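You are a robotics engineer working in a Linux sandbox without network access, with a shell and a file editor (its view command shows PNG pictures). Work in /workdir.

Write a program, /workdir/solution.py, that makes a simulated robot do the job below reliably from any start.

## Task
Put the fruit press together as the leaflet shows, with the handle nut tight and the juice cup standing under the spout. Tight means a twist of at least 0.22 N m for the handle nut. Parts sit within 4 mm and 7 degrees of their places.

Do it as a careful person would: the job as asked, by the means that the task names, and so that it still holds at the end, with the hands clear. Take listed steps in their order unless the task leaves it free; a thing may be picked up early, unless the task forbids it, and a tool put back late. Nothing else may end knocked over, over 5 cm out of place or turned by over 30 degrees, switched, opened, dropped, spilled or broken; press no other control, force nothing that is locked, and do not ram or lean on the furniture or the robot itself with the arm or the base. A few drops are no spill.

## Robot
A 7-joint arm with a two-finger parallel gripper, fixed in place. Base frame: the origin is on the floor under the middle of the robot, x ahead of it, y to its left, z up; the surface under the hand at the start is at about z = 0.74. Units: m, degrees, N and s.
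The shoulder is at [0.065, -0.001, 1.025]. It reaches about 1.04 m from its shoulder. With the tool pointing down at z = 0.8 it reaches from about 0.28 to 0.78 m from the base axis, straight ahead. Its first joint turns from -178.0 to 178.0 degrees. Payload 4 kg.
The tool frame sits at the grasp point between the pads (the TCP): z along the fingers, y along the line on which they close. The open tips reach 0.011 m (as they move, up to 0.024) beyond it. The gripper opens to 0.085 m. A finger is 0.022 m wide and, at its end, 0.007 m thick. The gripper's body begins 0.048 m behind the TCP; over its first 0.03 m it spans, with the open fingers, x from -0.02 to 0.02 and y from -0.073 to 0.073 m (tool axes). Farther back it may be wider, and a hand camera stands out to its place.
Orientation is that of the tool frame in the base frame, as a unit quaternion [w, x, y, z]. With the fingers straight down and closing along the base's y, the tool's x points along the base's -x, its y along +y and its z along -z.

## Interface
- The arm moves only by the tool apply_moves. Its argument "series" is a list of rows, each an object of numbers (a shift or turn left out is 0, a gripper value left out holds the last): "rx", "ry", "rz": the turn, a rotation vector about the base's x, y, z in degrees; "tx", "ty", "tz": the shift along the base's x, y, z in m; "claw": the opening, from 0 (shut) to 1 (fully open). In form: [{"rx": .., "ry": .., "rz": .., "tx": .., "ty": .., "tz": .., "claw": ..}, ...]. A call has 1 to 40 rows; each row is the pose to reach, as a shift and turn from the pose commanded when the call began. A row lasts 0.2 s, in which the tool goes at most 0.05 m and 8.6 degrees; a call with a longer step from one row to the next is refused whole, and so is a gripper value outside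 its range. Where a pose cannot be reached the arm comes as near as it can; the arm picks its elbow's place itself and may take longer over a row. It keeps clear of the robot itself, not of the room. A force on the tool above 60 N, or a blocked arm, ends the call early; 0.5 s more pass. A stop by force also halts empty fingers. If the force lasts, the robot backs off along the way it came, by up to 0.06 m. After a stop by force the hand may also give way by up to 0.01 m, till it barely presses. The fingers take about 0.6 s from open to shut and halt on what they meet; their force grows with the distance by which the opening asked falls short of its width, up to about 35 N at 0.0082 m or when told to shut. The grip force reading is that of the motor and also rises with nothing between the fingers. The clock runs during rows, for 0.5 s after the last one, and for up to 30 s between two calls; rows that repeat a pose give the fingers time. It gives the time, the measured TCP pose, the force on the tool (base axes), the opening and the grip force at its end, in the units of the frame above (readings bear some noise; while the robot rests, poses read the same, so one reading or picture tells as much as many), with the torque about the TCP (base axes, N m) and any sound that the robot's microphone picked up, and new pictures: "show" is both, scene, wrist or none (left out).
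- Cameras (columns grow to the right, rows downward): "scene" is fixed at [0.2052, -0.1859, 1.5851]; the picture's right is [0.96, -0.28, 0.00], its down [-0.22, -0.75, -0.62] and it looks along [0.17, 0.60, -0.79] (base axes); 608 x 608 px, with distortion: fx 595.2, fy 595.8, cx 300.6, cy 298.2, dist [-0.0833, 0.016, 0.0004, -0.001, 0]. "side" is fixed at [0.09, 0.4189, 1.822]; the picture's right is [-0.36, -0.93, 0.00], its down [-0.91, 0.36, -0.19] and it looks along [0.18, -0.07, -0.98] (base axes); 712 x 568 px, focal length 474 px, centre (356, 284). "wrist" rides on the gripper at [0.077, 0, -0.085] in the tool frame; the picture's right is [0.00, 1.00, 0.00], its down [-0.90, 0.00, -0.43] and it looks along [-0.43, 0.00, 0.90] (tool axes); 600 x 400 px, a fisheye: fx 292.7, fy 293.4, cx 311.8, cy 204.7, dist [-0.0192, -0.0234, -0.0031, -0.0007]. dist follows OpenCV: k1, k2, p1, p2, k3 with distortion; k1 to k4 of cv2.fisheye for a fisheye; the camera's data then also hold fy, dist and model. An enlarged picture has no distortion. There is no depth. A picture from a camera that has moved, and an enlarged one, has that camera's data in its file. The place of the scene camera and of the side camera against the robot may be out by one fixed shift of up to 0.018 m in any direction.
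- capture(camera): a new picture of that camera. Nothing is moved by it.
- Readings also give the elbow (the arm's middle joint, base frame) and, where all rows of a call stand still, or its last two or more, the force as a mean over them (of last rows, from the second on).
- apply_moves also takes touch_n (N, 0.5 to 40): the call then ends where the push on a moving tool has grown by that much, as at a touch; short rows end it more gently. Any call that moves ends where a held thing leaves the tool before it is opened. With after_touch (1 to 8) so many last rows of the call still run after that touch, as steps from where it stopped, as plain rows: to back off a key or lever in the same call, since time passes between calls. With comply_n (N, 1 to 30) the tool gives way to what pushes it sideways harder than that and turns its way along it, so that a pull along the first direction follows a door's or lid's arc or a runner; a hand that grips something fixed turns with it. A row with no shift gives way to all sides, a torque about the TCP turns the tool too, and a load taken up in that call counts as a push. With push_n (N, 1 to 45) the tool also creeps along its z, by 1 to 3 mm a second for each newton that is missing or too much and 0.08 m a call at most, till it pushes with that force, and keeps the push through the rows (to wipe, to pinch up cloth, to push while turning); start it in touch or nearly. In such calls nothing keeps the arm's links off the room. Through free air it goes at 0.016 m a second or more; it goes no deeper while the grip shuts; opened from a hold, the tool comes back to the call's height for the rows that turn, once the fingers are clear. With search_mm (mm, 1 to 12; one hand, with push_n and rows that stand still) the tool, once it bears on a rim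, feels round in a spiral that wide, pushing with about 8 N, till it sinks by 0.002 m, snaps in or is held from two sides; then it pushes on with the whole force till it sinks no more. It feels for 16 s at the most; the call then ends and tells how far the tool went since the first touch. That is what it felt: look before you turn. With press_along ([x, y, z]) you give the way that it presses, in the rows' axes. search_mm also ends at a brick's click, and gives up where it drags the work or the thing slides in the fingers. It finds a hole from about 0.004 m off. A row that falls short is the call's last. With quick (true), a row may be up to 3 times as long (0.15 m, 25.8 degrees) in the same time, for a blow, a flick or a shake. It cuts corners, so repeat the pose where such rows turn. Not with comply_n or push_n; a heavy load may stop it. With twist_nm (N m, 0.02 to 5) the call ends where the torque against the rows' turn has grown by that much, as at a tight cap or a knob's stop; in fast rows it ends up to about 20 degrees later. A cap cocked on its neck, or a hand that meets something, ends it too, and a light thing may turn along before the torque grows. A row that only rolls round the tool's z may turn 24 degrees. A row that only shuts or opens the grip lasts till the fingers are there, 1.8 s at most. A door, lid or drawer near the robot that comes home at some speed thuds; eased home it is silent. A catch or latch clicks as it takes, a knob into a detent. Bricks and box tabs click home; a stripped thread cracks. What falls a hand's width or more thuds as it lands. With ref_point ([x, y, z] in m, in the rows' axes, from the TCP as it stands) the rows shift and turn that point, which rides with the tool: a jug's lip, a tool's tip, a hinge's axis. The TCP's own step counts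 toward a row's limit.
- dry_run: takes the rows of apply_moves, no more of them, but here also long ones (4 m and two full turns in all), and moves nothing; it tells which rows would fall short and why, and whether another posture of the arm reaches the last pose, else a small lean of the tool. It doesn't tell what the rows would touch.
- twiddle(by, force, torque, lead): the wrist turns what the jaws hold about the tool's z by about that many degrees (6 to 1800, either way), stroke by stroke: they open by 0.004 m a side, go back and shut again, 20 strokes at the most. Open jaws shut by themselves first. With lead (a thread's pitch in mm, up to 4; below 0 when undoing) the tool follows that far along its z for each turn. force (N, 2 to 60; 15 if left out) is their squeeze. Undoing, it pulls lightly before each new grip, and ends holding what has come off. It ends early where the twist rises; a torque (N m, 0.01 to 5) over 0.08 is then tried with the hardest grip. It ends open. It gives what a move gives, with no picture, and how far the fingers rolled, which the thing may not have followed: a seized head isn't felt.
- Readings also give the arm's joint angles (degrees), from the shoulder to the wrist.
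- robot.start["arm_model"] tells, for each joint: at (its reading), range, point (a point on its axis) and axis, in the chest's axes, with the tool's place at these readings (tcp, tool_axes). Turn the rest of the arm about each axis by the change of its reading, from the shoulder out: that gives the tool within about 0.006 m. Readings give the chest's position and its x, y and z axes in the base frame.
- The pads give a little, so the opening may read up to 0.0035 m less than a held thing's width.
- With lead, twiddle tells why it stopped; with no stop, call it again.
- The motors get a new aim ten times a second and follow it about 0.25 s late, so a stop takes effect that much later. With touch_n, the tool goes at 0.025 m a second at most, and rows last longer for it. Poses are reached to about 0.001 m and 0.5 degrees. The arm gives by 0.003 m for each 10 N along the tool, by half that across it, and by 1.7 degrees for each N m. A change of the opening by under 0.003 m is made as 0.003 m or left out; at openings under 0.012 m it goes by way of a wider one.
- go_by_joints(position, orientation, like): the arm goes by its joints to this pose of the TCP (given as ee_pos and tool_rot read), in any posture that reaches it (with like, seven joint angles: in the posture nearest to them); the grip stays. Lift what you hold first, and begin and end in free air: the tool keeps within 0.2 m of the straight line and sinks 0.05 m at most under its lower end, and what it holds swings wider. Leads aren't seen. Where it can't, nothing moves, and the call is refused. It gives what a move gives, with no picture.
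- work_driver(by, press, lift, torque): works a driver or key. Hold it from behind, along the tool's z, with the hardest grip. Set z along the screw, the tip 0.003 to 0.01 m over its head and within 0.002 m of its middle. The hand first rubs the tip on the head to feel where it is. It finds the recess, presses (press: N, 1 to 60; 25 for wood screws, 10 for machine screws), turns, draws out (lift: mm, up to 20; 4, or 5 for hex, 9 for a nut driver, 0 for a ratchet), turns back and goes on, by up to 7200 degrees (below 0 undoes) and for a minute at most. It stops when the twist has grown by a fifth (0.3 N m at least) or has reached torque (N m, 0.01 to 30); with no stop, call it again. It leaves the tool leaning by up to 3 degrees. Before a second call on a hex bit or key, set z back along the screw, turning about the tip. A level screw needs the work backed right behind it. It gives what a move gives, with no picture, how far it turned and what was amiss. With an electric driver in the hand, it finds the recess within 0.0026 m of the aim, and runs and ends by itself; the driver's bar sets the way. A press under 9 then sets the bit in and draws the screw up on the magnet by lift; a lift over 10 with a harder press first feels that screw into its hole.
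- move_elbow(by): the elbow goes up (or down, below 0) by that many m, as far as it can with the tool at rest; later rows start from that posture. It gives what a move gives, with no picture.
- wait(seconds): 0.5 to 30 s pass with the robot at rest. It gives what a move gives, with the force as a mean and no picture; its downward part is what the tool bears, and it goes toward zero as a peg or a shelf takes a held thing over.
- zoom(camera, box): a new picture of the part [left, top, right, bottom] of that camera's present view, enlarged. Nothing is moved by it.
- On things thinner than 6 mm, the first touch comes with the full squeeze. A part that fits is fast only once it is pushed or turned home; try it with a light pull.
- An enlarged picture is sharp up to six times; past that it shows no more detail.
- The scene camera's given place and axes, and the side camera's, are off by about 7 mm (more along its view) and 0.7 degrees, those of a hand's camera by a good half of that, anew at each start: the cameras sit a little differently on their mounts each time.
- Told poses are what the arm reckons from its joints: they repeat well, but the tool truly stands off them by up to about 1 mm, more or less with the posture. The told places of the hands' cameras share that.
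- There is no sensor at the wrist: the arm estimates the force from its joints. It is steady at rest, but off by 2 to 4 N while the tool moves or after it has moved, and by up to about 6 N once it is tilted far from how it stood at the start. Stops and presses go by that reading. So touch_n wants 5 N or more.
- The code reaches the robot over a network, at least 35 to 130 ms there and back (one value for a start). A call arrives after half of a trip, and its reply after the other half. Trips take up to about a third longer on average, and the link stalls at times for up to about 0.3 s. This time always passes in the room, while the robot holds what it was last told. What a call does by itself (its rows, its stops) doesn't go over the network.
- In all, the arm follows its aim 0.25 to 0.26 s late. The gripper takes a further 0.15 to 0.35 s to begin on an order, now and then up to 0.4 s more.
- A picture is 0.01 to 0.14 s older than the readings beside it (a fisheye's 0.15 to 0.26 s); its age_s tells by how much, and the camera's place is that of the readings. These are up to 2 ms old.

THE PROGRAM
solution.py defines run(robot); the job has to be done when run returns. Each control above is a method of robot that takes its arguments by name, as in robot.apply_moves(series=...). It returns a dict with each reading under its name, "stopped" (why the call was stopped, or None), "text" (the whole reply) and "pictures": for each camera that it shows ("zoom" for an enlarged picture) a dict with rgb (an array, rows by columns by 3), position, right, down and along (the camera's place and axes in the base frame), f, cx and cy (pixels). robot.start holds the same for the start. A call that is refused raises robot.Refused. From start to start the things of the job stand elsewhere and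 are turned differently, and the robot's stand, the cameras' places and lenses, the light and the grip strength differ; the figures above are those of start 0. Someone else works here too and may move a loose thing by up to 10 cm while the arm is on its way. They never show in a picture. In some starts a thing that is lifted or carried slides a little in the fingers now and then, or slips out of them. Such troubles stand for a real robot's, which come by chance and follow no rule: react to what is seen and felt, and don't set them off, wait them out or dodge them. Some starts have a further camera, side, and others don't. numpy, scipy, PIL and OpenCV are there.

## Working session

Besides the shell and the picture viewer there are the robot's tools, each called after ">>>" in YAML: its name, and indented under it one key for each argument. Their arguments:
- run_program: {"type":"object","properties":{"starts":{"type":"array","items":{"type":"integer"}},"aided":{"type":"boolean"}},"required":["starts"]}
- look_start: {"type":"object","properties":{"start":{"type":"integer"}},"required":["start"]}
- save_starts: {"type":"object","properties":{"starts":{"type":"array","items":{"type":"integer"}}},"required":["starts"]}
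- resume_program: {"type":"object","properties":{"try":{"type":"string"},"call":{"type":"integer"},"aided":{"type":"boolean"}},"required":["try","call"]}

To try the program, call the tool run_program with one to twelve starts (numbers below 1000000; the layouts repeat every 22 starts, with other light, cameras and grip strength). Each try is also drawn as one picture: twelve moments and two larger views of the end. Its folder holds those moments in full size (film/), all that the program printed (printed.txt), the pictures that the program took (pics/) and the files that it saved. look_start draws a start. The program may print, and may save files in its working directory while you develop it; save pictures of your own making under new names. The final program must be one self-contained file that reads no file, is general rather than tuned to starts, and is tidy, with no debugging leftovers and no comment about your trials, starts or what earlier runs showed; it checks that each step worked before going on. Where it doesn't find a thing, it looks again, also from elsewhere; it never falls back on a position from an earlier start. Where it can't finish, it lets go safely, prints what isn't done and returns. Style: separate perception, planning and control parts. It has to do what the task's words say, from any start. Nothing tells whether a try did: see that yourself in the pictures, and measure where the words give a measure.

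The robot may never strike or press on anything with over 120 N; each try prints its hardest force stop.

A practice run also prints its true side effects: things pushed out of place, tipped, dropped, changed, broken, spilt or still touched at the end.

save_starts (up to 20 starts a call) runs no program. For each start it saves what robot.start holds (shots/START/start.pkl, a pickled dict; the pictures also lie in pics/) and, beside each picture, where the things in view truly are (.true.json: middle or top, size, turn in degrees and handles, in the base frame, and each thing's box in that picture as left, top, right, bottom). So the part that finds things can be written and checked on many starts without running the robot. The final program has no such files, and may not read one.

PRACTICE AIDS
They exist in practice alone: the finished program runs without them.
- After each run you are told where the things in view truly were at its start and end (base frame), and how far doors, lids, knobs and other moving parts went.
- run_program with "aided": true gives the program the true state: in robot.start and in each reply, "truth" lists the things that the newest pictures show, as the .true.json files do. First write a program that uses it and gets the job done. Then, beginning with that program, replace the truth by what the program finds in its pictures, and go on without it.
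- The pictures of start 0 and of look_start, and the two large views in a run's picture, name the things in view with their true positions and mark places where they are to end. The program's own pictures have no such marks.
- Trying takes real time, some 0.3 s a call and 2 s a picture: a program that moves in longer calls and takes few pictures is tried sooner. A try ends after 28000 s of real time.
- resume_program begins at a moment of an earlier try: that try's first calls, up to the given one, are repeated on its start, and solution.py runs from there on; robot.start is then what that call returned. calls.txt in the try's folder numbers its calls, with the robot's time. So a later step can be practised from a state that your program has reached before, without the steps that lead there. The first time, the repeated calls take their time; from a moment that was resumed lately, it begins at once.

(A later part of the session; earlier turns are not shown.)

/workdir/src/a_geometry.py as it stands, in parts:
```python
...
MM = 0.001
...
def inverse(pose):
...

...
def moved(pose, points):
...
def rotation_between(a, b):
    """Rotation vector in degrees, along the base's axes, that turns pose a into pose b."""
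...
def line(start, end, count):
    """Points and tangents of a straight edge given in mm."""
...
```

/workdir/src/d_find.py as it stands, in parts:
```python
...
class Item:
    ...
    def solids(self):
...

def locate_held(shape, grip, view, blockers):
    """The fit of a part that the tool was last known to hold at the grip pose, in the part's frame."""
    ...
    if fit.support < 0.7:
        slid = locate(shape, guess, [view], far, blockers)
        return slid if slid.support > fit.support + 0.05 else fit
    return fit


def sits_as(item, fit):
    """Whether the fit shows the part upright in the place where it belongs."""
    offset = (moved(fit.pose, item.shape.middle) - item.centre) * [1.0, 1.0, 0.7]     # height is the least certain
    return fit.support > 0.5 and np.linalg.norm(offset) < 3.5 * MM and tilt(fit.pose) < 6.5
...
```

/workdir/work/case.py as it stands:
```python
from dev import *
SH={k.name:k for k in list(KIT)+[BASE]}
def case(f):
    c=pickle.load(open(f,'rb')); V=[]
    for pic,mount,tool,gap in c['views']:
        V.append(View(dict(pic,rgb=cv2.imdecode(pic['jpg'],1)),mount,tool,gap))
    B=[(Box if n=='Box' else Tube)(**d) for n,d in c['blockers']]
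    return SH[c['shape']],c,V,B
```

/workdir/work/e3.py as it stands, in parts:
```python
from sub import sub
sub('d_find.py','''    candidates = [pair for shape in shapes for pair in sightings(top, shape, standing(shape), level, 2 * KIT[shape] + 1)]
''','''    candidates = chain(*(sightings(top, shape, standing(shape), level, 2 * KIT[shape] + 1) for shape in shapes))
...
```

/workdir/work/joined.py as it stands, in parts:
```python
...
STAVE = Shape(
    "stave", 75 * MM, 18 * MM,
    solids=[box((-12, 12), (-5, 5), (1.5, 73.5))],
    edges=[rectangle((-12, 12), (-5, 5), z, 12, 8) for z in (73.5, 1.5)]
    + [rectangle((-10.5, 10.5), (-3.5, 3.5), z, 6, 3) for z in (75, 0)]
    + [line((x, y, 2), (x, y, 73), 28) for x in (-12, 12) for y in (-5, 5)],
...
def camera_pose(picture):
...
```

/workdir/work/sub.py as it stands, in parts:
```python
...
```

```bash
cd /workdir/work; grep -n "def backed_off" -A4 ../src/a_geometry.py; grep -n "def raised" -A3 ../src/a_geometry.py; grep -n "def straight" -A8 ../src/a_geometry.py; grep -n "def steps" -A4 ../src/a_geometry.py; python3 - <<'E'
from sub import sub
sub('d_find.py','''def locate_held(shape, grip, view, blockers):''','''def edge_on(stave_pose, view):
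    """Whether one of the stave's long faces is seen edge on, so that both its ends fall on one line."""
    eye = moved(inverse(stave_pose), view.eye)
    return np.abs(np.abs(eye) - STAVE.solids[0].half)[:2].min() < 1.5 * MM


def locate_held(shape, grip, view, blockers):''')
sub('d_find.py','''        slid = locate(shape, guess, [view], far, blockers)
        return slid if slid.support > fit.support + 0.05 else fit
    return fit


def sits_as''','''        slid = locate(shape, guess, [view], far, blockers)
        fit = slid if slid.support > fit.support + 0.05 else fit
    if shape is STAVE and edge_on(fit.pose, view):      # one line counted twice is no proof of a swivel
        return locate(shape, guess, [view], np.minimum(far, spread(2.0, 3.0, 0.3, 0.3)), blockers)
    return fit


def sits_as''')
E
cat > t42.py <<'E'
from case import *
import os
n=k=0
for f in sorted(glob.glob('../runs/02[78]*/cases/*_held_stave.pkl')+glob.glob('../runs/030*/cases/*_held_stave.pkl')):
    c=pickle.load(open(f,'rb')); pic,mount,tool,gap=c['views'][-1]
    eye=(camera_pose(pic)@mount)[:3,3]; e=moved(inverse(c['fit']),eye); n+=1
    m=np.abs(np.abs(e)-STAVE.solids[0].half)[:2].min()
    if m<3*MM:
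        sh,c,V,B=case(f); v=V[-1]; fit=locate_held(sh,inverse(c['guess'])@v.tool,v,B); k+=1
        r=lambda T:(v.tool[:3,:3].T@rotation_between(c['guess'],T)).round(1)
        d=lambda T:(v.tool[:3,:3].T@(moved(T,sh.pivot)-moved(c['guess'],sh.pivot))*1000).round(1)
        print(f[8:-15],f'{m*1000:.1f}','old',d(c['fit']),r(c['fit']),'new',d(fit.pose),r(fit.pose),f's{fit.support:.2f} n{fit.seen}')
print(n,k)
E
python3 t42.py
```

```text
58:def backed_off(tool, height):
59-    """The tool pose drawn back along its fingers till it is so much higher."""
60-    return tool @ shift(z=height / tool[2, 2])
61-
62-
54:def raised(pose, height):
55-    return shift(z=height) @ pose
56-
57-
149:def straight(start, goal, stride=35 * MM, swing=7.0):
150-    """Poses in even steps along the straight way from start (left out) to goal."""
151-    count = int(max(distance(start, goal) / stride, turn_between(start, goal) / swing)) + 1
152-    return [blend(start, goal, (index + 1) / count) for index in range(count)]
153-
154-
155-def slab_crossing(start, way, half):
156-    """Interval of t in which start + t * way lies within +-half."""
157-    way = np.where(np.abs(way) < 1e-9, 1e-9, way)
145:def steps(low, high, spacing):
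146-    return np.linspace(low, high, max(int(np.ceil((high - low) / spacing)), 1) + 1)
147-
148-
149-def straight(start, goal, stride=35 * MM, swing=7.0):
027_start66/cases/v058 2.8 old [-0.6  0.   0.3] [ 0.6 -0.1 -0.2] new [-0.6  0.   0.3] [ 0.6 -0.1 -0.1] s0.87 n81.0
027_start66/cases/v060 2.7 old [-0.   0.1 -0.1] [ 0.5 -0.  -0.2] new [-0.1  0.1 -0. ] [ 0.5  0.  -0.2] s0.84 n65.0
027_start66/cases/v089 2.2 old [0.  0.  0.1] [ 0.2 -0.2 -0.2] new [0.1 0.  0.1] [ 0.2 -0.2 -0.1] s0.88 n83.0
027_start66/cases/v091 0.0 old [-0.1  0.3  0.2] [ 0.1 -0.  -1.9] new [-0.1  0.   0.1] [ 0.2  0.  -0.2] s0.83 n67.0
027_start66/cases/v104 3.0 old [-0.8  0.   0.5] [ 0.6 -0.1 -0.1] new [-0.8  0.   0.5] [ 0.6 -0.1 -0.1] s0.88 n69.0
027_start66/cases/v106 2.0 old [-0.3  0.   3.1] [ 0.  -0.8 -0.1] new [-0.3  0.   3.1] [ 0.1 -0.8 -0.1] s0.78 n49.0
027_start66/cases/v115 1.2 old [-0.9 -0.1 -0.3] [-0.5 -0.2 -0. ] new [-1.  -0.1 -0.2] [-0.5 -0.1 -0. ] s0.82 n43.0
027_start66/cases/v117 1.4 old [ 0. -0. -0.] [-0.4  0.   0.1] new [-0.1 -0.   0. ] [-0.4  0.   0.1] s0.76 n43.0
027_start66/cases/v126 0.4 old [ 2.6 -0.2 -2.4] [-3.6  4.8 -1.7] new [ 0.5 -0.   0.1] [-0.2  1.2  0.3] s0.73 n68.0
027_start66/cases/v134 3.0 old [-0.   0.1  0. ] [ 0.6  0.  -0.1] new [0.  0.1 0. ] [ 0.6  0.  -0.1] s0.87 n45.0
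027_start66/cases/v170 0.4 old [-0.1  0.1  0.4] [-3.  -2.  -2.4] new [-0.5 -0.1  0.8] [-0.3 -1.9  0.3] s0.77 n96.0
027_start66/cases/v173 2.9 old [-0.5  0.  -0.1] [ 0.6 -0.1 -0.1] new [-0.5  0.  -0.1] [ 0.6 -0.1 -0.1] s0.89 n69.0
027_start66/cases/v175 2.9 old [-0. -0.  0.] [ 0.6  0.  -0. ] new [-0.1 -0.   0.1] [ 0.6  0.  -0. ] s0.88 n52.0
027_start69/cases/v050 2.3 old [-0.4  0.9  0.2] [ 0.2 -0.1 -0.2] new [-0.4  0.9  0.2] [ 0.2 -0.1 -0.1] s0.72 n57.0
027_start69/cases/v052 2.4 old [-0.1  0.9  0.1] [ 0.1  0.  -0.1] new [-0.   0.9  0.1] [ 0.1  0.  -0.1] s0.76 n57.0
027_start69/cases/v067 1.8 old [-0.3  1.1  0.1] [ 1.  -0.1 -1. ] new [-0.3  1.1  0.1] [ 1.  -0.1 -1. ] s0.81 n87.0
027_start69/cases/v069 1.3 old [0.4 0.8 2.2] [0.5 1.  0.2] new [-0.4  0.9  3.2] [ 0.2 -0.2 -0.2] s0.77 n72.0
027_start69/cases/v078 1.8 old [-0.1  1.   0.1] [ 0.4 -0.2 -0. ] new [-0.2  1.   0.1] [ 0.4 -0.2 -0. ] s0.77 n60.0
027_start69/cases/v080 1.4 old [ 0.2  0.9 -0.2] [0.6 0.6 0.1] new [ 0.   0.9 -0. ] [ 0.4  0.  -0.1] s0.73 n60.0
027_start69/cases/v092 1.6 old [-0.3  1.   0.2] [ 0.8  0.  -0.4] new [-0.3  1.   0.2] [ 0.8  0.  -0.3] s0.75 n62.0
027_start69/cases/v094 1.6 old [ 0.1  1.  -0.2] [ 0.7  0.3 -0.2] new [ 0.1  1.  -0.1] [ 0.7  0.  -0.3] s0.77 n61.0
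027_start69/cases/v103 0.1 old [-0.1  0.8 -0.2] [ 1.1 -0.2  0.5] new [ 0.4  0.8 -0.6] [1.  0.2 0.4] s0.85 n103.0
027_start69/cases/v106 2.5 old [-1.4  0.9  2.1] [ 0.1  0.  -0.1] new [-1.4  0.9  2.1] [ 0.1  0.  -0. ] s0.76 n56.0
027_start69/cases/v108 2.4 old [-0.   0.9  0.1] [ 0.1  0.  -0. ] new [-0.1  0.9  0.1] [0.1 0.  0. ] s0.79 n56.0
027_start69/cases/v110 2.4 old [ 0.2  0.9 -0.5] [ 0.1 -0.1 -0. ] new [ 0.2  0.9 -0.6] [ 0.1 -0.1 -0.1] s0.76 n56.0
027_start69/cases/v112 2.4 old [ 0.   0.9 -0. ] [ 0.1  0.  -0. ] new [ 0.   0.9 -0. ] [ 0.1 -0.  -0. ] s0.77 n57.0
027_start69/cases/v123 3.0 old [-0.1  0.9  0.1] [-0.1  0.  -0.2] new [-0.   0.9  0.1] [-0.1  0.  -0.1] s0.80 n68.0
027_start69/cases/v146 1.9 old [-0.8  1.2  0.4] [2.9 0.1 1.6] new [-0.8  1.2  0.3] [2.7 0.1 1.4] s0.82 n135.0
027_start69/cases/v149 1.6 old [-0.6  1.  -0.1] [ 0.8 -0.1 -0.3] new [-0.6  1.1 -0. ] [ 0.9 -0.1 -0.5] s0.77 n62.0
027_start69/cases/v151 0.1 old [ 0.   1.4 -0. ] [1.1 0.  0.1] new [ 0.  1. -0.] [ 0.6  0.  -0.2] s0.76 n61.0
027_start69/cases/v166 2.4 old [-0.1  1.  -0. ] [ 0.4 -0.1 -0.5] new [-0.1  0.9 -0.1] [ 0.4 -0.1 -0.1] s0.79 n61.0
027_start69/cases/v168 2.4 old [-0.1  0.9  0.2] [ 0.3  0.  -0.3] new [ 0.1 -0.1 -0. ] [-0.5  0.4 -0.6] s0.77 n49.0
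027_start73/cases/v140 2.5 old [ 0.3 -0.4 -0. ] [-1. -0.  0.] new [ 0.3 -0.4 -0. ] [-0.7 -0.   0.2] s0.79 n46.0
027_start73/cases/v181 1.8 old [ 0.2 -0.8  0.2] [-0.9 -0.  -0.3] new [ 0.2 -0.8  0.1] [-0.9 -0.  -0.3] s0.71 n55.0
027_start73/cases/v183 1.2 old [ 0.3 -0.8 -0.5] [-1.2  1.4 -0.4] new [ 0.2 -0.2 -0.4] [-0.8  1.4 -0.1] s0.75 n47.0
027_start73/cases/v241 2.2 old [ 0.  -0.3 -0.2] [-1.2  0.1  0.1] new [ 0.  -0.3 -0.2] [-1.2  0.1  0.1] s0.79 n68.0
027_start73/cases/v243 2.1 old [ 0.1 -0.3 -0. ] [-1.2 -0.   0. ] new [ 0.1 -0.3 -0. ] [-1.2 -0.   0.1] s0.81 n58.0
027_start73/cases/v446 0.0 old [-0.5 -0.3  0.4] [-0.1  2.8  0.3] new [-0.1 -0.3 -0.1] [-0.2 -0.   0. ] s0.84 n43.0
027_start73/cases/v448 0.0 old [-0.1 -0.3  0.1] [-0.   0.   0.3] new [-0.1 -0.3  0.1] [-0.1  0.   0.2] s0.86 n40.0
027_start73/cases/v450 0.0 old [-0.1 -0.3  0.3] [-0.2  0.1  0.2] new [-0.1 -0.3  0.3] [-0.2  0.   0.2] s0.84 n40.0
027_start73/cases/v452 0.0 old [-0.  -0.3  0. ] [-0.2  0.   0.3] new [-0.  -0.3  0. ] [-0.2 -0.   0.2] s0.85 n40.0
027_start73/cases/v454 0.0 old [ 0.5 -0.3 -0.2] [0.  0.1 0.4] new [ 0.5 -0.3 -0.2] [-0.1  0.1  0.2] s0.80 n40.0
027_start73/cases/v456 0.0 old [-0.  -0.3  0.1] [-0.2  0.   0.2] new [-0.1 -0.8  0.2] [-0.1  0.   0.1] s0.71 n40.0
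027_start73/cases/v458 0.0 old [ 1.3 -0.3 -1.6] [-0.1 -0.1  0.1] new [ 2.6 -0.2 -3.2] [ 0.4 -6.3  0.3] s0.83 n46.0
027_start80/cases/v188 2.8 old [ 0.4 -0.1 -0.2] [0.5 0.1 0.2] new [ 0.4 -0.1 -0.2] [0.5 0.1 0.2] s0.84 n46.0
027_start80/cases/v190 2.9 old [ 0.  -0.1 -0. ] [0.4 0.  0.2] new [ 0.  -0.1 -0. ] [0.4 0.  0.3] s0.85 n46.0
027_start80/cases/v218 2.2 old [ 0.4 -0.2 -0.6] [0.7 1.5 0.5] new [ 0.  -0.1 -0. ] [0.  0.  0.2] s0.86 n44.0
027_start80/cases/v272 2.7 old [ 0.2 -0.1  0.4] [ 0.5 -0.1  0.2] new [ 0.2 -0.1  0.4] [ 0.5 -0.1  0.2] s0.92 n45.0
027_start80/cases/v274 2.9 old [ 0.  -0.1 -0. ] [0.4 0.  0.2] new [ 0.  -0.1 -0.1] [0.4 0.  0.2] s0.90 n45.0
027_start83/cases/v223 2.7 old [-0.1 -0.   0.2] [-0. -0.  0.] new [-0.1 -0.   0.2] [ 0. -0. -0.] s0.89 n43.0
027_start83/cases/v225 2.9 old [ 0.1 -0.1 -0.2] [0.  0.4 0.1] new [ 0.2 -0.1 -0.2] [0.  0.4 0.1] s0.85 n43.0
027_start83/cases/v234 3.0 old [-0.2 -0.1  0.5] [ 0.2 -0.  -0. ] new [-0.2 -0.1  0.5] [ 0.2 -0.  -0. ] s0.85 n82.0
027_start83/cases/v236 2.9 old [ 0.  -0.1 -0. ] [ 0.1 -0.   0. ] new [-0.  -0.1  0. ] [ 0.1 -0.   0. ] s0.81 n82.0
027_start83/cases/v248 2.7 old [-0.1 -0.   0.1] [ 0.  -0.  -0.1] new [-0.1 -0.   0.1] [ 0.  -0.1 -0.1] s0.81 n44.0
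027_start83/cases/v250 2.9 old [ 0.1 -0.  -0.1] [0.1 0.3 0. ] new [ 0.1 -0.  -0.1] [0.1 0.3 0. ] s0.85 n43.0
027_start83/cases/v262 0.8 old [ 2.7 -0.1 -2.8] [-3.3 -3.  -2. ] new [ 0.7 -0.2 -0. ] [-0.4  0.8  0.4] s0.78 n84.0
027_start83/cases/v267 2.7 old [-0. -0. -0.] [ 0.2  0.  -0.2] new [ 0.1 -0.  -0.1] [0.4 0.7 0.1] s0.86 n47.0
027_start83/cases/v281 2.8 old [ 0.  -0.1 -0. ] [ 0.1  0.  -0. ] new [ 0.1 -0.1 -0.1] [0.2 0.5 0. ] s0.81 n44.0
027_start83/cases/v290 2.8 old [-0.2 -0.   0.3] [ 0.1 -0.1 -0.1] new [-0.2 -0.   0.2] [ 0.1 -0.1 -0. ] s0.82 n46.0
027_start83/cases/v301 2.3 old [ 0.1 -0.2  0.3] [-0.3 -0.2  0.2] new [ 0.2 -0.2  0.3] [-0.4 -0.2  0.2] s0.86 n45.0
027_start83/cases/v303 2.3 old [-0.  -0.2 -0. ] [-0.3  0.   0.2] new [-0.  -0.1 -0. ] [-0.4  0.   0.2] s0.81 n45.0
027_start83/cases/v315 2.1 old [-0.2 -0.1  0. ] [-0.3 -0.1 -0.1] new [-0.2 -0.1  0. ] [-0.3 -0.1 -0. ] s0.87 n68.0
027_start83/cases/v317 2.2 old [ 0.  -0.1 -0. ] [-0.2  0.   0. ] new [-0.  -0.1 -0. ] [-0.3  0.   0. ] s0.87 n52.0
028_start100/cases/v024 2.8 old [0.1 0.1 0.6] [-0.1 -0.   0. ] new [0.1 0.1 0.6] [-0.1 -0.   0. ] s0.82 n66.0
028_start100/cases/v026 3.0 old [ 0.   0.1 -0.1] [-0.2 -0.  -0. ] new [-0.1  0.1  0. ] [-0.2 -0.1 -0. ] s0.83 n51.0
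028_start100/cases/v059 2.0 old [-0.   0.1  0.2] [ 0.3 -0.   0.1] new [-0.   0.1  0.2] [ 0.3 -0.   0.1] s0.84 n68.0
028_start100/cases/v061 1.8 old [ 0.1  0.1 -0.1] [ 0.4 -0.   0.1] new [ 0.   0.1 -0.1] [0.4 0.  0.2] s0.83 n58.0
028_start100/cases/v080 2.6 old [0.1 0.1 0.5] [ 0.1  0.  -0. ] new [-0.1  0.1  0.8] [ 0.1  0.1 -0. ] s0.84 n83.0
028_start100/cases/v082 2.5 old [ 0.2  0.1 -0.2] [ 0.1  0.7 -0. ] new [ 0.2  0.1 -0.2] [ 0.1  0.7 -0. ] s0.90 n63.0
028_start103/cases/v035 0.0 old [ 0.1 -0.1 -0.3] [ 1.6 -0.4  1.2] new [-0.  -0.  -0.1] [ 1.5 -0.   1.1] s0.89 n66.0
028_start103/cases/v037 0.0 old [-0.3 -0.1  0.5] [1.6 1.1 1.2] new [-0.  -0.   0.1] [1.5 0.2 1.1] s0.90 n66.0
028_start104/cases/v024 2.0 old [-0.1 -0.3  0.7] [ 0.4 -0.1  0.2] new [-0.1 -0.3  0.8] [ 0.4 -0.1  0.1] s0.84 n85.0
028_start104/cases/v026 2.6 old [ 0.1 -0.2 -0.3] [ 0.3 -0.1 -0.1] new [ 0.2 -0.2 -0.3] [ 0.2 -0.1 -0.2] s0.82 n65.0
028_start104/cases/v059 2.5 old [-0.1 -0.3  0.2] [ 0.3 -0.  -0. ] new [-0.1 -0.3  0.2] [ 0.3 -0.  -0. ] s0.75 n67.0
028_start104/cases/v061 2.2 old [ 0.1 -0.3 -0.2] [ 0.4 -0.   0.1] new [ 0.1 -0.3 -0.2] [ 0.4 -0.1  0.2] s0.78 n58.0
028_start104/cases/v073 2.6 old [-0.  -0.3  0.4] [ 0.2 -0.   0. ] new [-0.1 -0.3  0.4] [0.1 0.  0. ] s0.85 n85.0
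028_start104/cases/v075 0.0 old [-0.7 -0.2  1.1] [0.8 0.2 1. ] new [-0.6 -0.2  1. ] [0.8 0.1 0.9] s0.83 n75.0
028_start106/cases/v024 2.4 old [-0.5  0.2  0.8] [ 0.3  0.1 -0.2] new [-0.5  0.2  0.8] [ 0.3  0.1 -0.2] s0.81 n78.0
028_start106/cases/v026 2.6 old [ 0.3  0.3 -0.6] [ 0.3 -0.1 -0.1] new [ 0.4  0.3 -0.7] [ 0.3 -0.1 -0.2] s0.83 n63.0
028_start106/cases/v052 2.4 old [-0.   0.3  0.3] [ 0.2 -0.1 -0.2] new [-0.   0.3  0.3] [ 0.3 -0.1 -0.1] s0.85 n79.0
028_start106/cases/v054 2.6 old [-0.3  0.3  0.6] [ 0.3  0.2 -0.1] new [-0.3  0.3  0.6] [ 0.3  0.3 -0.1] s0.85 n58.0
028_start106/cases/v061 2.0 old [0.1 0.3 0. ] [ 0.3  1.  -0.5] new [0.2 0.3 0. ] [ 0.2  1.  -0.6] s0.81 n72.0
028_start106/cases/v066 0.0 old [0.3 0.6 4. ] [-0. -0. -2.] new [0.3 0.3 4.1] [ 0.   0.  -0.2] s0.84 n85.0
028_start106/cases/v068 2.2 old [-0.1  0.3  0.1] [ 0.1  0.  -0.1] new [-0.   0.3  0. ] [ 0.   0.  -0.1] s0.86 n63.0
028_start106/cases/v073 0.2 old [-0.1  0.6  3.6] [-0.   0.3 -2. ] new [-0.4  0.3  3.9] [-0.   0.3 -0.2] s0.81 n82.0
028_start106/cases/v081 2.8 old [-0.3  0.3  0.8] [ 0.4  0.1 -0.2] new [-0.3  0.3  0.8] [ 0.4  0.1 -0.2] s0.83 n77.0
028_start106/cases/v083 1.6 old [ 0.2  0.3 -0.4] [ 0.2 -0.1 -0.7] new [ 0.2  0.3 -0.4] [ 0.2 -0.1 -0.6] s0.82 n67.0
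028_start106/cases/v090 0.0 old [ 0.2  0.6 -0.1] [-1.2  0.2 -0.2] new [ 0.2  0.6 -0.1] [-1.2  0.3 -0.2] s0.86 n96.0
028_start106/cases/v093 0.0 old [0.4 0.7 1.4] [-0.6 -2.2 -0.9] new [-0.4  0.7  2.4] [-0.6 -0.5 -0.9] s0.90 n59.0
028_start106/cases/v096 2.2 old [-0.3  0.3  2.8] [ 0.1  0.1 -0.2] new [-0.3  0.3  2.9] [ 0.1  0.1 -0.2] s0.88 n67.0
028_start106/cases/v098 2.3 old [ 0.1  0.3 -0.2] [ 0.1  0.1 -0.1] new [ 0.1  0.3 -0.2] [ 0.1  0.2 -0.1] s0.88 n50.0
028_start89/cases/v024 1.0 old [ 0.  -0.2  0.2] [-0.2  0.   0.1] new [ 0.  -0.2  0.2] [-0.2  0.   0.1] s0.87 n57.0
028_start89/cases/v026 0.9 old [-0.  -0.3  0. ] [-0.2 -0.   0.1] new [ 0.  -0.3  0. ] [-0.2 -0.   0.1] s0.87 n56.0
028_start89/cases/v031 0.1 old [ 0.  -0.2  0.6] [0.3 0.1 0.1] new [ 0.  -0.2  0.6] [0.3 0.1 0.1] s0.83 n44.0
028_start89/cases/v033 0.1 old [ 0.1 -0.1 -0.1] [0.3 0.  0.1] new [ 0.1 -0.1 -0.1] [0.3 0.  0.1] s0.85 n44.0
028_start89/cases/v038 2.6 old [-0.4 -0.2  0.6] [-1.   0.1  0.1] new [-0.4 -0.2  0.6] [-1.   0.   0.1] s0.90 n68.0
028_start89/cases/v040 1.5 old [ 0.8 -0.2 -1. ] [-0.7  1.2  0.5] new [-0.  -0.2  0. ] [-1.1  0.  -0.1] s0.86 n53.0
028_start89/cases/v045 0.1 old [-0.1 -0.2  0.1] [0.1 0.  0.4] new [-0.1 -0.2  0.1] [0.1 0.  0.3] s0.85 n78.0
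028_start89/cases/v047 0.1 old [-0.3 -0.1  3.3] [ 0.1 -2.1  0.4] new [ 0.8 -0.2  1.8] [ 0.  -0.3  0.5] s0.73 n69.0
028_start89/cases/v052 0.9 old [-0.  -0.2 -0.2] [-0.4  0.9  0.4] new [ 0.  -0.2 -0.2] [-0.4  0.9  0.4] s0.84 n77.0
028_start89/cases/v054 0.2 old [ 0.1 -0.2 -0.1] [-0.2  0.2  0.7] new [ 0.3 -0.2 -0.4] [-0.2  0.6  0.5] s0.79 n63.0
028_start89/cases/v059 1.6 old [ 0.5 -0.2 -0.5] [-0.5  0.9  0.1] new [ 0.5 -0.2 -0.5] [-0.5  0.9  0.1] s0.84 n74.0
028_start89/cases/v061 0.6 old [ 0.1 -0.2 -0.2] [-0.3 -0.1  0.5] new [ 0.2 -0.2 -0.3] [-0.3 -0.1  0.4] s0.83 n68.0
028_start89/cases/v066 0.3 old [-0.3 -0.2  0.8] [-0.1  0.1  0.5] new [-0.3 -0.2  0.8] [-0.1  0.1  0.4] s0.85 n77.0
028_start89/cases/v068 0.2 old [ 0.4 -0.2 -0.7] [-0.   0.5  0.4] new [ 0.4 -0.2 -0.7] [-0.   0.5  0.4] s0.85 n60.0
028_start89/cases/v073 0.0 old [ 0.  -0.1  0.4] [ 0.5  0.  -0.1] new [ 0.  -0.1  0.4] [ 0.5  0.  -0.1] s0.91 n75.0
028_start89/cases/v075 0.1 old [ 0.2 -0.2 -0.3] [ 0.5 -0.  -0.1] new [ 0.2 -0.2 -0.2] [ 0.5 -0.  -0.1] s0.90 n66.0
028_start89/cases/v080 0.0 old [ 0.  -0.2  0.3] [ 0.1 -0.1  0.5] new [ 0.  -0.2  0.4] [ 0.1 -0.1  0.5] s0.91 n99.0
028_start89/cases/v082 0.2 old [ 0.6 -0.2 -0.7] [0.1 0.9 0.3] new [ 0.5 -0.2 -0.6] [0.1 0.8 0.3] s0.92 n75.0
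028_start92/cases/v031 2.6 old [-0.7  0.1  0.9] [ 0.2 -0.   0.1] new [-0.7  0.1  1. ] [ 0.2 -0.   0.1] s0.79 n78.0
028_start92/cases/v033 2.4 old [-0.1  0.1  0.2] [0.3 0.  0.1] new [-0.2  0.2  0.3] [0.4 0.1 0.3] s0.74 n67.0
028_start92/cases/v038 2.1 old [-0.1  0.1  0.5] [0.5 0.  0.1] new [0.  0.1 0.4] [ 0.5 -0.   0.1] s0.81 n66.0
028_start92/cases/v040 2.2 old [ 0.   0.1 -0.1] [0.4 0.  0. ] new [-0.   0.1  0. ] [0.4 0.  0. ] s0.79 n53.0
028_start92/cases/v042 1.5 old [-0.   0.1 -0. ] [ 0.8 -0.2  0.1] new [-0.1  0.1  0. ] [ 0.8 -0.2  0.1] s0.83 n67.0
028_start92/cases/v044 1.7 old [ 0.1  0.1 -0.2] [0.7 0.  0.1] new [ 0.   0.1 -0.1] [0.7 0.  0. ] s0.75 n53.0
028_start92/cases/v070 2.7 old [-0.5  0.1  0.7] [0.1 0.1 0.1] new [-0.6  0.1  0.8] [0.1 0.1 0. ] s0.83 n82.0
028_start92/cases/v072 2.8 old [ 0.2  0.1 -0.2] [ 0.1  0.5 -0. ] new [-0.1  0.1  0.1] [ 0.   0.2 -0.1] s0.87 n62.0
028_start92/cases/v079 2.9 old [ 0.   0.1 -0.1] [-0.1 -0.   0.2] new [-0.1  0.1  0.1] [-0.1  0.1  0.2] s0.85 n68.0
028_start93/cases/v024 1.3 old [-0.1  0.3  0. ] [ 0.6 -0.1 -0. ] new [-0.1  0.3  0.1] [ 0.5 -0.  -0.3] s0.80 n73.0
028_start93/cases/v026 1.2 old [ 0.1  0.3 -0.2] [ 0.6  0.1 -0. ] new [ 0.1  0.3 -0.1] [ 0.6  0.1 -0.1] s0.78 n54.0
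028_start93/cases/v031 0.0 old [-0.3  0.3  0.4] [-0.1 -0.2 -0.1] new [-0.3  0.3  0.4] [-0.1 -0.2 -0.1] s0.76 n74.0
028_start93/cases/v033 0.0 old [ 0.   0.3 -0.1] [-0.1 -0.  -0.1] new [ 0.   0.3 -0.1] [-0.1  0.  -0. ] s0.81 n65.0
028_start93/cases/v038 0.7 old [-0.   0.3  0.4] [ 0.3 -0.1 -0. ] new [0.  0.3 0.4] [ 0.2 -0.1 -0.1] s0.84 n74.0
028_start93/cases/v040 0.4 old [ 0.2  0.3 -0.3] [ 0.3  0.4 -0.3] new [ 0.2  0.3 -0.2] [ 0.3  0.2 -0.3] s0.81 n55.0
< truncated lines 148-206 >
... n66.0
030_start110/cases/v042 0.8 old [0.1 0.2 0.1] [ 0.8 -0.1  0.8] new [0.  0.3 0.1] [ 0.7 -0.1  0.2] s0.86 n85.0
030_start110/cases/v044 0.7 old [ 0.5  0.2 -0.7] [0.9 0.6 0.8] new [ 0.   0.3 -0.1] [ 0.6 -0.  -0.1] s0.85 n60.0
030_start110/cases/v051 2.9 old [-0.4  0.2  0.6] [0.1 0.2 0.1] new [-0.4  0.2  0.6] [0.2 0.2 0.2] s0.83 n62.0
030_start110/cases/v056 2.4 old [-0.2  0.3  0.2] [ 0.4 -0.1  0. ] new [-0.2  0.3  0.1] [ 0.4 -0.1  0. ] s0.92 n87.0
030_start110/cases/v058 2.5 old [0.  0.2 0.1] [ 0.4 -0.  -0. ] new [0.  0.2 0.1] [ 0.4  0.  -0. ] s0.87 n64.0
030_start110/cases/v063 2.2 old [-0.   0.3  0. ] [ 0.6 -0.  -0. ] new [-0.1  0.3  0.1] [ 0.6  0.  -0. ] s0.87 n88.0
030_start110/cases/v065 0.2 old [-0.5  0.2  0.7] [0.9 0.1 1.2] new [-0.3  0.3  0.5] [0.9 0.1 0.5] s0.77 n83.0
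030_start110/cases/v070 1.9 old [-0.3  0.3  1.1] [0.7 0.1 0.1] new [-0.3  0.3  1.1] [0.8 0.1 0.2] s0.88 n86.0
030_start110/cases/v072 2.2 old [-0.   0.3  0. ] [ 0.6  0.  -0.1] new [-0.   0.3  0.1] [ 0.6 -0.  -0.1] s0.88 n60.0
030_start110/cases/v077 0.0 old [0.1 0.  0.8] [0.9 0.1 1.5] new [0.1 0.3 0.8] [0.9 0.1 0.4] s0.81 n100.0
030_start110/cases/v079 0.1 old [ 0.1  0.2 -0.2] [ 1.  -0.2  1.1] new [ 0.2  0.2 -0.3] [ 1.  -0.2  1.1] s0.87 n83.0
030_start113/cases/v024 2.0 old [ 0.1  0.1 -0.2] [0.1 0.  0.3] new [ 0.1  0.1 -0.2] [0.1 0.  0.3] s0.87 n43.0
030_start113/cases/v026 2.0 old [ 0.1  0.1 -0. ] [0.1 0.  0.3] new [ 0.1  0.1 -0.1] [0.1 0.  0.4] s0.88 n44.0
030_start113/cases/v031 1.8 old [-0.7  0.1  0.2] [ 0.2 -0.   0.1] new [-0.6  0.1  0.1] [ 0.2 -0.1  0.1] s0.87 n68.0
030_start113/cases/v033 1.9 old [ 0.1  0.1 -0.2] [0.2 0.1 0.1] new [ 0.1  0.1 -0.2] [0.2 0.1 0.1] s0.86 n53.0
030_start113/cases/v038 2.8 old [ 0.7  0.1 -0.5] [0.7 0.7 0.2] new [ 0.8  0.1 -0.6] [0.7 0.6 0.1] s0.88 n67.0
030_start113/cases/v040 2.7 old [-0.1  0.1  0.1] [ 0.7 -0.   0.1] new [0.1 0.1 0. ] [ 0.7 -0.1  0.1] s0.86 n58.0
030_start113/cases/v045 2.7 old [-0.2  0.1  0.4] [ 0.7 -0.   0.1] new [-0.2  0.1  0.4] [ 0.7 -0.   0.1] s0.84 n66.0
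030_start113/cases/v047 2.9 old [ 0.   0.1 -0.1] [0.7 0.  0.2] new [ 0.   0.1 -0. ] [ 0.7 -0.1  0.2] s0.86 n50.0
030_start113/cases/v049 2.8 old [ 0.   0.1 -0. ] [ 0.7 -0.   0.2] new [ 0.   0.1 -0. ] [ 0.7 -0.   0.2] s0.84 n66.0
030_start113/cases/v051 2.8 old [ 0.   0.1 -0.1] [ 0.7 -0.   0.2] new [ 0.   0.1 -0. ] [ 0.7 -0.   0.2] s0.85 n52.0
030_start113/cases/v056 2.6 old [ 0.3  0.1 -0.7] [0.6 0.6 0.2] new [-0.9 -0.   1.2] [0.5 0.9 0.1] s0.78 n70.0
030_start113/cases/v058 2.5 old [0.  0.1 0. ] [0.6 0.  0.1] new [0.  0.1 0. ] [ 0.6 -0.   0.1] s0.89 n58.0
030_start113/cases/v063 1.9 old [-0.   0.1  0.4] [ 0.3 -0.1  0.1] new [-0.   0.1  0.4] [ 0.3 -0.   0.1] s0.84 n68.0
030_start113/cases/v065 0.7 old [-0.   0.1  0.4] [-0.2  2.3 -0.3] new [ 0.4  0.1 -0.5] [ 0.1  0.6 -0. ] s0.87 n57.0
030_start113/cases/v070 2.7 old [ 0.9  0.1 -1.1] [0.7 2.3 0.2] new [ 0.9  0.1 -1.1] [0.7 2.3 0.1] s0.86 n72.0
030_start113/cases/v072 2.6 old [ 0.1  0.1 -0.1] [0.6 0.  0.1] new [ 0.1  0.1 -0.1] [ 0.5  0.  -0. ] s0.92 n63.0
030_start113/cases/v077 0.5 old [-0.3  0.1  0.7] [-0.4 -0.  -0.2] new [-0.3  0.1  0.7] [-0.4 -0.  -0.1] s0.85 n75.0
030_start113/cases/v079 0.3 old [ 0.3  0.1 -0.4] [-0.5  0.4 -0.2] new [ 0.2  0.1 -0.3] [-0.5  0.3 -0.2] s0.89 n57.0
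030_start113/cases/v084 0.1 old [-0.4  0.1  0.6] [-0.4 -0.1 -0.7] new [-0.4  0.1  0.7] [-0.4 -0.1 -0.6] s0.86 n90.0
030_start113/cases/v086 0.1 old [-0.1  0.1  0.2] [-0.4  0.  -0.6] new [-0.1  0.1  0.2] [-0.4  0.  -0.5] s0.93 n76.0
030_start117/cases/v049 3.0 old [-0.  -0.1  0.1] [-0.5 -0.3  0.3] new [-0.  -0.1  0.1] [-0.5 -0.3  0.3] s0.79 n45.0
030_start117/cases/v077 2.8 old [ 0.  -0.  -0.2] [-0.4 -0.1  0.1] new [ 0.  -0.  -0.2] [-0.4 -0.1  0.1] s0.89 n70.0
030_start117/cases/v086 2.9 old [ 0.  -0.1 -0. ] [-0.4  0.1  0.1] new [ 0.  -0.1 -0. ] [-0.4  0.1  0.1] s0.92 n69.0
030_start120/cases/v032 0.1 old [-0.4  0.2 -0.1] [ 1.1 -0.3  0.3] new [-0.4  0.2 -0.1] [ 1.  -0.3  0.3] s0.91 n90.0
030_start120/cases/v034 0.1 old [ 0.1  0.2 -0.1] [1.1 0.1 0.2] new [ 0.1  0.2 -0.2] [1.1 0.1 0.2] s0.87 n71.0
030_start120/cases/v039 2.5 old [-0.2  0.1  1.1] [-0.1 -0.1 -0. ] new [-0.2  0.1  1.1] [-0.1 -0.1 -0. ] s0.87 n79.0
030_start120/cases/v041 2.3 old [-0.2  0.2  0.3] [-0.1  0.1 -0. ] new [-0.2  0.2  0.3] [-0.   0.1  0. ] s0.87 n64.0
030_start120/cases/v046 0.2 old [-0.5 -0.1  0.2] [ 0.4 -0.1  1.5] new [-0.7  0.1  0.6] [ 0.5 -0.   1. ] s0.86 n90.0
030_start120/cases/v048 0.2 old [ 0.6 -0.  -0.8] [0.6 0.4 1. ] new [ 0.2  0.1 -0.3] [ 0.3 -0.1 -0.1] s0.83 n59.0
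030_start120/cases/v053 0.0 old [-0.1 -0.2 -0.3] [ 0.3 -0.3  1.6] new [-0.2  0.1 -0.2] [ 0.3 -0.3 -0. ] s0.90 n82.0
030_start120/cases/v055 0.1 old [-0.4 -0.1  0.6] [0.4 0.1 1.5] new [-0.3 -0.1  0.5] [0.4 0.1 1.4] s0.83 n75.0
030_start120/cases/v060 0.1 old [-0.5 -0.1  0.2] [ 0.6 -0.2  1.2] new [-0.5 -0.   0.3] [ 0.6 -0.2  0.9] s0.91 n90.0
030_start120/cases/v062 1.7 old [-0.3  0.1  0.6] [ 0.4  0.1 -0.1] new [-0.3  0.1  0.5] [ 0.4  0.1 -0.1] s0.86 n63.0
030_start120/cases/v067 0.0 old [-0.3  0.  -0.2] [ 0.8 -0.1  0.8] new [-0.2  0.1 -0.3] [ 0.8 -0.1  0.5] s0.90 n96.0
030_start120/cases/v069 0.0 old [-0.1  0.1  0.1] [0.8 0.  0.7] new [-0.5  0.1  0.8] [0.9 0.2 0.6] s0.84 n77.0
030_start120/cases/v074 0.2 old [-0.7  0.   0.6] [ 0.8 -0.   0.9] new [-0.6  0.1  0.5] [ 0.8 -0.1  0.6] s0.90 n91.0
030_start120/cases/v076 0.4 old [ 0.8  0.1 -1.2] [0.9 0.9 0.3] new [ 0.8  0.1 -1.1] [0.8 0.8 0.3] s0.90 n73.0
030_start120/cases/v081 2.7 old [-0.4  0.1  0.2] [-0.2 -0.3 -0.1] new [-0.4  0.1  0.2] [-0.2 -0.3 -0.1] s0.90 n80.0
030_start120/cases/v083 0.6 old [-0.1  0.1  0.1] [ 0.3 -0.   1. ] new [-0.1  0.1  0.1] [ 0.3 -0.   0.8] s0.84 n75.0
030_start120/cases/v088 2.4 old [-0.4  0.1 -0.2] [-0.  -0.1 -0.1] new [-0.4  0.1 -0.2] [-0.  -0.1 -0.1] s0.86 n84.0
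030_start120/cases/v090 2.5 old [-0.3  0.1  0.5] [-0.1  0.1 -0.1] new [-0.3  0.1  0.5] [-0.1  0.1 -0.1] s0.92 n59.0
030_start12355/cases/v070 1.8 old [0.  0.2 0.3] [-0.6 -0.1 -0. ] new [0.  0.2 0.2] [-0.7 -0.1 -0. ] s0.87 n89.0
030_start12355/cases/v072 0.4 old [0.1 0.2 0.1] [-1.   0.8 -0.5] new [-0.1  0.2  0.2] [-1.1  0.  -0.6] s0.87 n80.0
030_start127/cases/v024 2.5 old [0.1 0.3 0.2] [-0.5  0.  -0.1] new [0.1 0.3 0.2] [-0.5  0.  -0.1] s0.86 n45.0
030_start127/cases/v026 2.4 old [-0.1  0.3  0.1] [-0.4 -0.  -0.1] new [ 0.1  0.2 -0.2] [-0.3  0.9  0. ] s0.85 n46.0
030_start127/cases/v031 1.0 old [-0.   0.4  0. ] [0.2 0.1 0.1] new [-0.   0.4 -0. ] [0.2 0.1 0. ] s0.87 n45.0
030_start127/cases/v033 1.1 old [ 0.   0.4 -0. ] [0.2 0.  0. ] new [ 0.1  0.4 -0.1] [0.2 0.  0.1] s0.83 n45.0
030_start127/cases/v038 0.0 old [-0.5  0.3  1.5] [-0.5 -4.7 -0.2] new [0.3 0.3 0.4] [-0.2  0.1  0. ] s0.79 n44.0
030_start127/cases/v040 0.0 old [-0.  -0.6 -0. ] [-0.4 -0.  -0.2] new [-0.  -0.6 -0. ] [-0.1 -0.  -0. ] s0.75 n42.0
030_start127/cases/v042 0.0 old [ 0.4 -0.6 -0.6] [-0.3  0.  -0.1] new [ 0.4  0.3 -0.6] [-0.2  0.   0.1] s0.81 n41.0
030_start127/cases/v044 0.0 old [-0.   0.3  0.1] [-0.7  0.  -0.3] new [-0.   0.3  0.1] [-0.2  0.   0.1] s0.77 n41.0
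030_start127/cases/v046 0.0 old [ 0.3  0.4 -1.5] [-0.3 -0.3 -0.4] new [ 0.3  0.4 -1.5] [-0.  -0.3 -0.1] s0.81 n42.0
030_start127/cases/v048 0.0 old [ 0.1  0.5 -0.2] [-0.4 -0.  -0.5] new [ 0.1  0.4 -0.2] [ 0.1 -0.  -0.2] s0.79 n42.0
030_start127/cases/v053 1.5 old [-0.   0.3  0.2] [-0.1 -0.   0.1] new [-0.   0.3  0.2] [-0.3 -0.  -0.1] s0.79 n45.0
030_start127/cases/v055 1.6 old [ 0.   0.3 -0. ] [-0.1  0.   0.1] new [ 0.   0.3 -0. ] [-0.1  0.   0.1] s0.79 n45.0
030_start127/cases/v060 1.5 old [-0.1  0.3  0.3] [ 0.  0. -0.] new [-0.1  0.3  0.3] [0. 0. 0.] s0.81 n45.0
030_start127/cases/v062 1.6 old [ 0.   0.4 -0. ] [-0.  0.  0.] new [ 0.   0.4 -0. ] [-0.  0. -0.] s0.83 n45.0
030_start127/cases/v067 0.8 old [0.2 0.4 0. ] [ 0.4 -0.2  0.1] new [ 0.3  0.4 -0. ] [ 0.4 -0.2  0. ] s0.77 n46.0
030_start127/cases/v069 0.9 old [ 0.1  0.4 -0.1] [0.3 0.  0. ] new [ 0.1  0.4 -0.1] [0.3 0.  0. ] s0.82 n46.0
030_start127/cases/v074 0.0 old [-0.9  0.4  1.4] [-0.4 -5.  -0.1] new [-0.1  0.3  0.2] [-0.3 -0.1  0.1] s0.81 n45.0
030_start127/cases/v076 0.0 old [ 0.1  0.4 -0.1] [-0.4  0.  -0. ] new [ 0.1  0.4 -0.1] [-0.2 -0.   0.1] s0.77 n41.0
030_start127/cases/v078 0.0 old [ 0.2 -0.6 -0.3] [-0.4  0.  -0.1] new [ 0.2  0.3 -0.3] [-0.2  0.   0.1] s0.78 n41.0
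030_start127/cases/v080 0.0 old [-0.   0.3  0.1] [-0.3 -0.  -0.2] new [-0.   0.3  0.1] [-0.  0. -0.] s0.78 n41.0
030_start127/cases/v082 0.0 old [ 0.7  0.5 -1.8] [ 0.1 -0.2 -0.2] new [ 0.7  0.5 -1.9] [ 0.1 -0.2 -0.1] s0.81 n42.0
030_start127/cases/v084 0.7 old [ 0.6  0.5 -0.9] [0.4 3.6 0.1] new [ 0.6  0.5 -0.9] [-0.2  3.6 -0.3] s0.79 n45.0
030_start127/cases/v086 0.7 old [ 0.9  0.5 -2.4] [0.4 4.  0.1] new [ 0.3  0.5 -1.4] [-0.4 -0.3 -0.3] s0.77 n43.0
030_start127/cases/v089 0.0 old [-0.7 -0.6  1.5] [-0.  -5.  -0.2] new [0.1 0.4 0.3] [ 0.1 -0.  -0. ] s0.82 n45.0
030_start127/cases/v091 0.0 old [ 0.1  0.4 -0.1] [-0.2  0.  -0.3] new [ 0.1  0.4 -0.1] [ 0.   0.  -0.1] s0.77 n41.0
030_start127/cases/v093 0.0 old [ 0.4 -0.6 -0.4] [-0.3  0.1 -0.2] new [ 1.   0.3 -1.4] [-0.2  4.   0. ] s0.81 n43.0
030_start127/cases/v095 0.0 old [ 0.  -0.6 -0. ] [-0.1 -0.  -0.1] new [ 0.6  0.3 -1. ] [-0.   3.9  0. ] s0.82 n44.0
030_start127/cases/v097 0.0 old [ 0.3 -0.6 -1.8] [ 0.2 -0.4  0. ] new [ 0.3  0.5 -1.8] [ 0.1 -0.4 -0.2] s0.80 n41.0
030_start127/cases/v099 0.0 old [ 0.1  0.5 -0.2] [-0.3 -0.  -0.5] new [ 0.1  0.5 -0.2] [ 0.  -0.  -0.2] s0.78 n41.0
030_start127/cases/v101 0.1 old [ 1.2  0.9 -2.9] [0.5 4.9 0.2] new [ 0.4  0.4 -1.7] [-0.1 -0.3  0.2] s0.73 n42.0
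030_start127/cases/v104 0.0 old [-1.2  0.4  1.4] [-0.2 -5.1 -0.4] new [-0.3 -0.6  0.2] [-0.7 -0.  -0.5] s0.77 n44.0
030_start127/cases/v106 0.0 old [-0.   0.4  0. ] [ 0.  -0.  -0.3] new [-0.   0.4 -0. ] [ 0.1 -0.  -0.2] s0.74 n41.0
030_start127/cases/v108 0.0 old [ 0.   0.4 -0.1] [-0.7 -0.  -0.5] new [ 0.1  0.4 -0.1] [-0.1 -0.  -0.1] s0.79 n41.0
030_start127/cases/v110 2.1 old [ 0.8  0.3 -1.2] [-0.3  5.  -0.1] new [ 0.   0.3 -0.1] [-0.1  0.  -0. ] s0.77 n41.0
030_start127/cases/v112 0.0 old [ 1.2  0.5 -2.5] [-0.3 -0.2 -0.4] new [ 1.2  0.5 -2.5] [ 0.  -0.2 -0.2] s0.81 n42.0
030_start127/cases/v114 0.9 old [ 0.6  0.4 -0.9] [0.3 3.8 0. ] new [ 0.1  0.4 -0.1] [ 0.1  0.  -0.1] s0.80 n42.0
030_start127/cases/v116 0.7 old [ 1.1  0.5 -2.3] [0.4 3.  0.1] new [ 0.7  0.5 -1.6] [ 0.  -0.1 -0. ] s0.79 n42.0
030_start127/cases/v119 1.5 old [-0.   0.4  0.5] [-0. -0.  0.] new [-0.   0.4  0.5] [ 0.  -0.   0.1] s0.82 n45.0
030_start127/cases/v121 1.5 old [-0.   0.4 -0. ] [-0. -0.  0.] new [-0.   0.4  0. ] [-0.1 -0.  -0. ] s0.80 n45.0
030_start127/cases/v126 1.4 old [-0.3  0.3  0.2] [ 0.1 -0.1 -0.1] new [-0.3  0.3  0.1] [ 0.1 -0.1 -0. ] s0.80 n71.0
030_start127/cases/v128 0.6 old [ 0.1  0.4 -0.3] [ 0.3 -0.   0.3] new [ 0.1  0.4 -0.2] [ 0.3 -0.   0.1] s0.82 n62.0
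030_start127/cases/v133 1.8 old [-0.4  0.3  0. ] [-0.1 -0.1 -0. ] new [-0.4  0.4  0. ] [-0.1 -0.1 -0. ] s0.81 n68.0
030_start127/cases/v135 1.1 old [ 0.6  0.3 -0.8] [0.1 0.8 0.2] new [ 0.3  0.3 -0.5] [0.  0.4 0.1] s0.82 n54.0
030_start127/cases/v140 1.3 old [-0.2  0.4 -0.3] [ 0.2 -0.1 -0.1] new [-0.2  0.4 -0.3] [ 0.2 -0.1 -0.1] s0.83 n72.0
030_start127/cases/v142 1.1 old [ 0.1  0.3 -0.1] [ 0.2 -0.   0. ] new [ 0.1  0.3 -0. ] [ 0.2 -0.  -0. ] s0.84 n63.0
030_start129/cases/v024 2.5 old [-0.6  0.2  0.6] [ 0.5 -0.   0.1] new [-0.7  0.2  0.7] [0.5 0.  0. ] s0.87 n82.0
030_start129/cases/v026 0.1 old [-0.  -0.1 -0. ] [ 0.7 -0.1  2. ] new [ 0.   0.2 -0.1] [0.7 0.  0.4] s0.81 n70.0
030_start129/cases/v031 2.2 old [-0.   0.3  0.2] [ 0.7 -0.2  0.1] new [0.  0.3 0.1] [ 0.7 -0.2  0.2] s0.87 n88.0
030_start129/cases/v033 2.4 old [ 0.1  0.3 -0.1] [ 0.6 -0.  -0. ] new [ 0.1  0.3 -0.1] [ 0.6  0.  -0. ] s0.86 n63.0
030_start129/cases/v038 2.9 old [-0.3  0.2  1. ] [ 0.3 -0.   0. ] new [-0.4  0.2  1. ] [ 0.3 -0.   0. ] s0.91 n86.0
030_start129/cases/v040 1.8 old [-0.1  0.2  0. ] [0.6 0.  0.5] new [ 0.2  0.2 -0.3] [0.5 0.3 0.5] s0.87 n73.0
030_start129/cases/v045 2.9 old [-0.2  0.2  0. ] [ 0.3 -0.   0.1] new [-0.2  0.2  0. ] [ 0.3 -0.   0.1] s0.89 n69.0
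030_start129/cases/v052 2.6 old [0.1 0.2 0.3] [ 0.5 -0.2  0.1] new [0.1 0.2 0.3] [ 0.5 -0.1  0.1] s0.90 n87.0
030_start129/cases/v054 1.7 old [-0.4  0.2  0.7] [0.7 0.1 0.5] new [-0.4  0.2  0.7] [0.7 0.1 0.5] s0.83 n71.0
030_start129/cases/v059 2.5 old [0.3 0.2 0.2] [ 0.5 -0.2  0. ] new [0.3 0.2 0.2] [ 0.5 -0.2  0. ] s0.91 n86.0
030_start129/cases/v061 2.6 old [-0.2  0.2  0.3] [ 0.5  0.5 -0. ] new [-0.2  0.2  0.4] [ 0.5  0.6 -0. ] s0.84 n65.0
030_start129/cases/v066 2.5 old [ 0.2  0.2 -0.1] [ 0.5 -0.1  0.1] new [ 0.2  0.2 -0. ] [ 0.5 -0.1  0.1] s0.90 n86.0
030_start129/cases/v068 2.4 old [-0.   0.3  0.1] [ 0.5 -0.   0.2] new [-0.1  0.3  0.1] [0.5 0.  0.2] s0.87 n70.0
030_start7771/cases/v024 1.1 old [-0.2  0.3  0.5] [ 0.9 -0.1  0.2] new [-0.3  0.3  0.6] [ 0.8 -0.1 -0.3] s0.85 n75.0
030_start7771/cases/v026 1.1 old [ 0.2  0.3 -0.3] [0.9 0.  0.3] new [ 0.2  0.3 -0.3] [ 0.9 -0.   0.3] s0.83 n58.0
030_start7771/cases/v035 0.2 old [-0.1  0.2  0.5] [ 0.1 -0.2  0.3] new [-0.1  0.2  0.5] [ 0.1 -0.2  0.4] s0.80 n75.0
030_start7771/cases/v037 0.1 old [ 0.1  0.2 -0.2] [ 0.1 -0.   0.3] new [ 0.1  0.2 -0.2] [ 0.1 -0.   0.4] s0.84 n65.0
030_start7771/cases/v042 2.8 old [-0.9  0.2  0.4] [-1.1 -0.7 -0.1] new [-0.9  0.2  0.4] [-1.1 -0.7 -0.1] s0.90 n66.0
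030_start7771/cases/v044 0.1 old [ 1.1  0.2 -1.6] [-0.   1.5  0.6] new [ 1.2  0.2 -1.6] [-0.7  1.5 -0.1] s0.82 n52.0
030_start7771/cases/v049 0.0 old [-0.5  0.3  0.4] [ 0.4 -0.2  0.1] new [-0.5  0.3  0.4] [ 0.4 -0.2  0.1] s0.86 n76.0
030_start7771/cases/v051 0.1 old [ 0.1  0.3 -0.2] [ 0.5 -0.   0.1] new [ 0.1  0.3 -0.2] [ 0.5 -0.   0. ] s0.83 n64.0
030_start7771/cases/v053 0.0 old [ 0.   0.3 -0.1] [ 0.1 -0.4  0.4] new [ 0.1  0.3 -0.2] [ 0.1 -0.4  0.4] s0.84 n74.0
030_start7771/cases/v055 0.0 old [ 0.1  0.3 -0.1] [ 0.2 -0.   0.4] new [ 0.1  0.3 -0.1] [ 0.2 -0.   0.4] s0.83 n64.0
030_start7771/cases/v060 0.1 old [-0.8  0.3  0.3] [ 0.1 -0.2  0.4] new [-0.8  0.3  0.3] [ 0.1 -0.2  0.3] s0.84 n75.0
030_start7771/cases/v062 0.1 old [ 0.1  0.2 -0.2] [0.2 0.1 0.3] new [ 0.1  0.2 -0.2] [0.2 0.1 0.3] s0.80 n61.0
030_start7771/cases/v067 1.8 old [-0.6  0.2 -0. ] [-0.5 -0.2 -0. ] new [-0.6  0.2 -0. ] [-0.5 -0.2 -0. ] s0.77 n69.0
030_start7771/cases/v069 0.1 old [ 1.5  0.2 -2. ] [0.2 2.  0.3] new [-0.   0.2  0. ] [-0.3 -0.1  0.5] s0.80 n63.0
030_start7771/cases/v081 0.5 old [-0.3  0.3  0. ] [ 0.  -0.2  0.2] new [-0.4  0.3  0.1] [ 0.  -0.2  0.2] s0.84 n75.0
030_start7771/cases/v083 0.0 old [ 0.1  0.2 -0.1] [ 0.1 -0.   0.5] new [ 0.1  0.2 -0.1] [ 0.1 -0.   0.4] s0.88 n63.0
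030_start7771/cases/v088 0.2 old [-0.5  0.   0.3] [-0.3  0.   1.3] new [-0.6  0.1  0.5] [-0.3  0.   0.9] s0.82 n91.0
030_start7771/cases/v090 0.6 old [ 1.   0.1 -1.3] [-0.2  1.1  0.5] new [ 0.3  0.2 -0.3] [-0.5  0.3 -0. ] s0.85 n59.0
030_start90215/cases/v073 3.0 old [0.3 0.5 0.2] [ 0.4 -0.2 -0.3] new [0.4 0.5 0.1] [ 0.4 -0.2 -0.3] s0.92 n69.0
784 314
```

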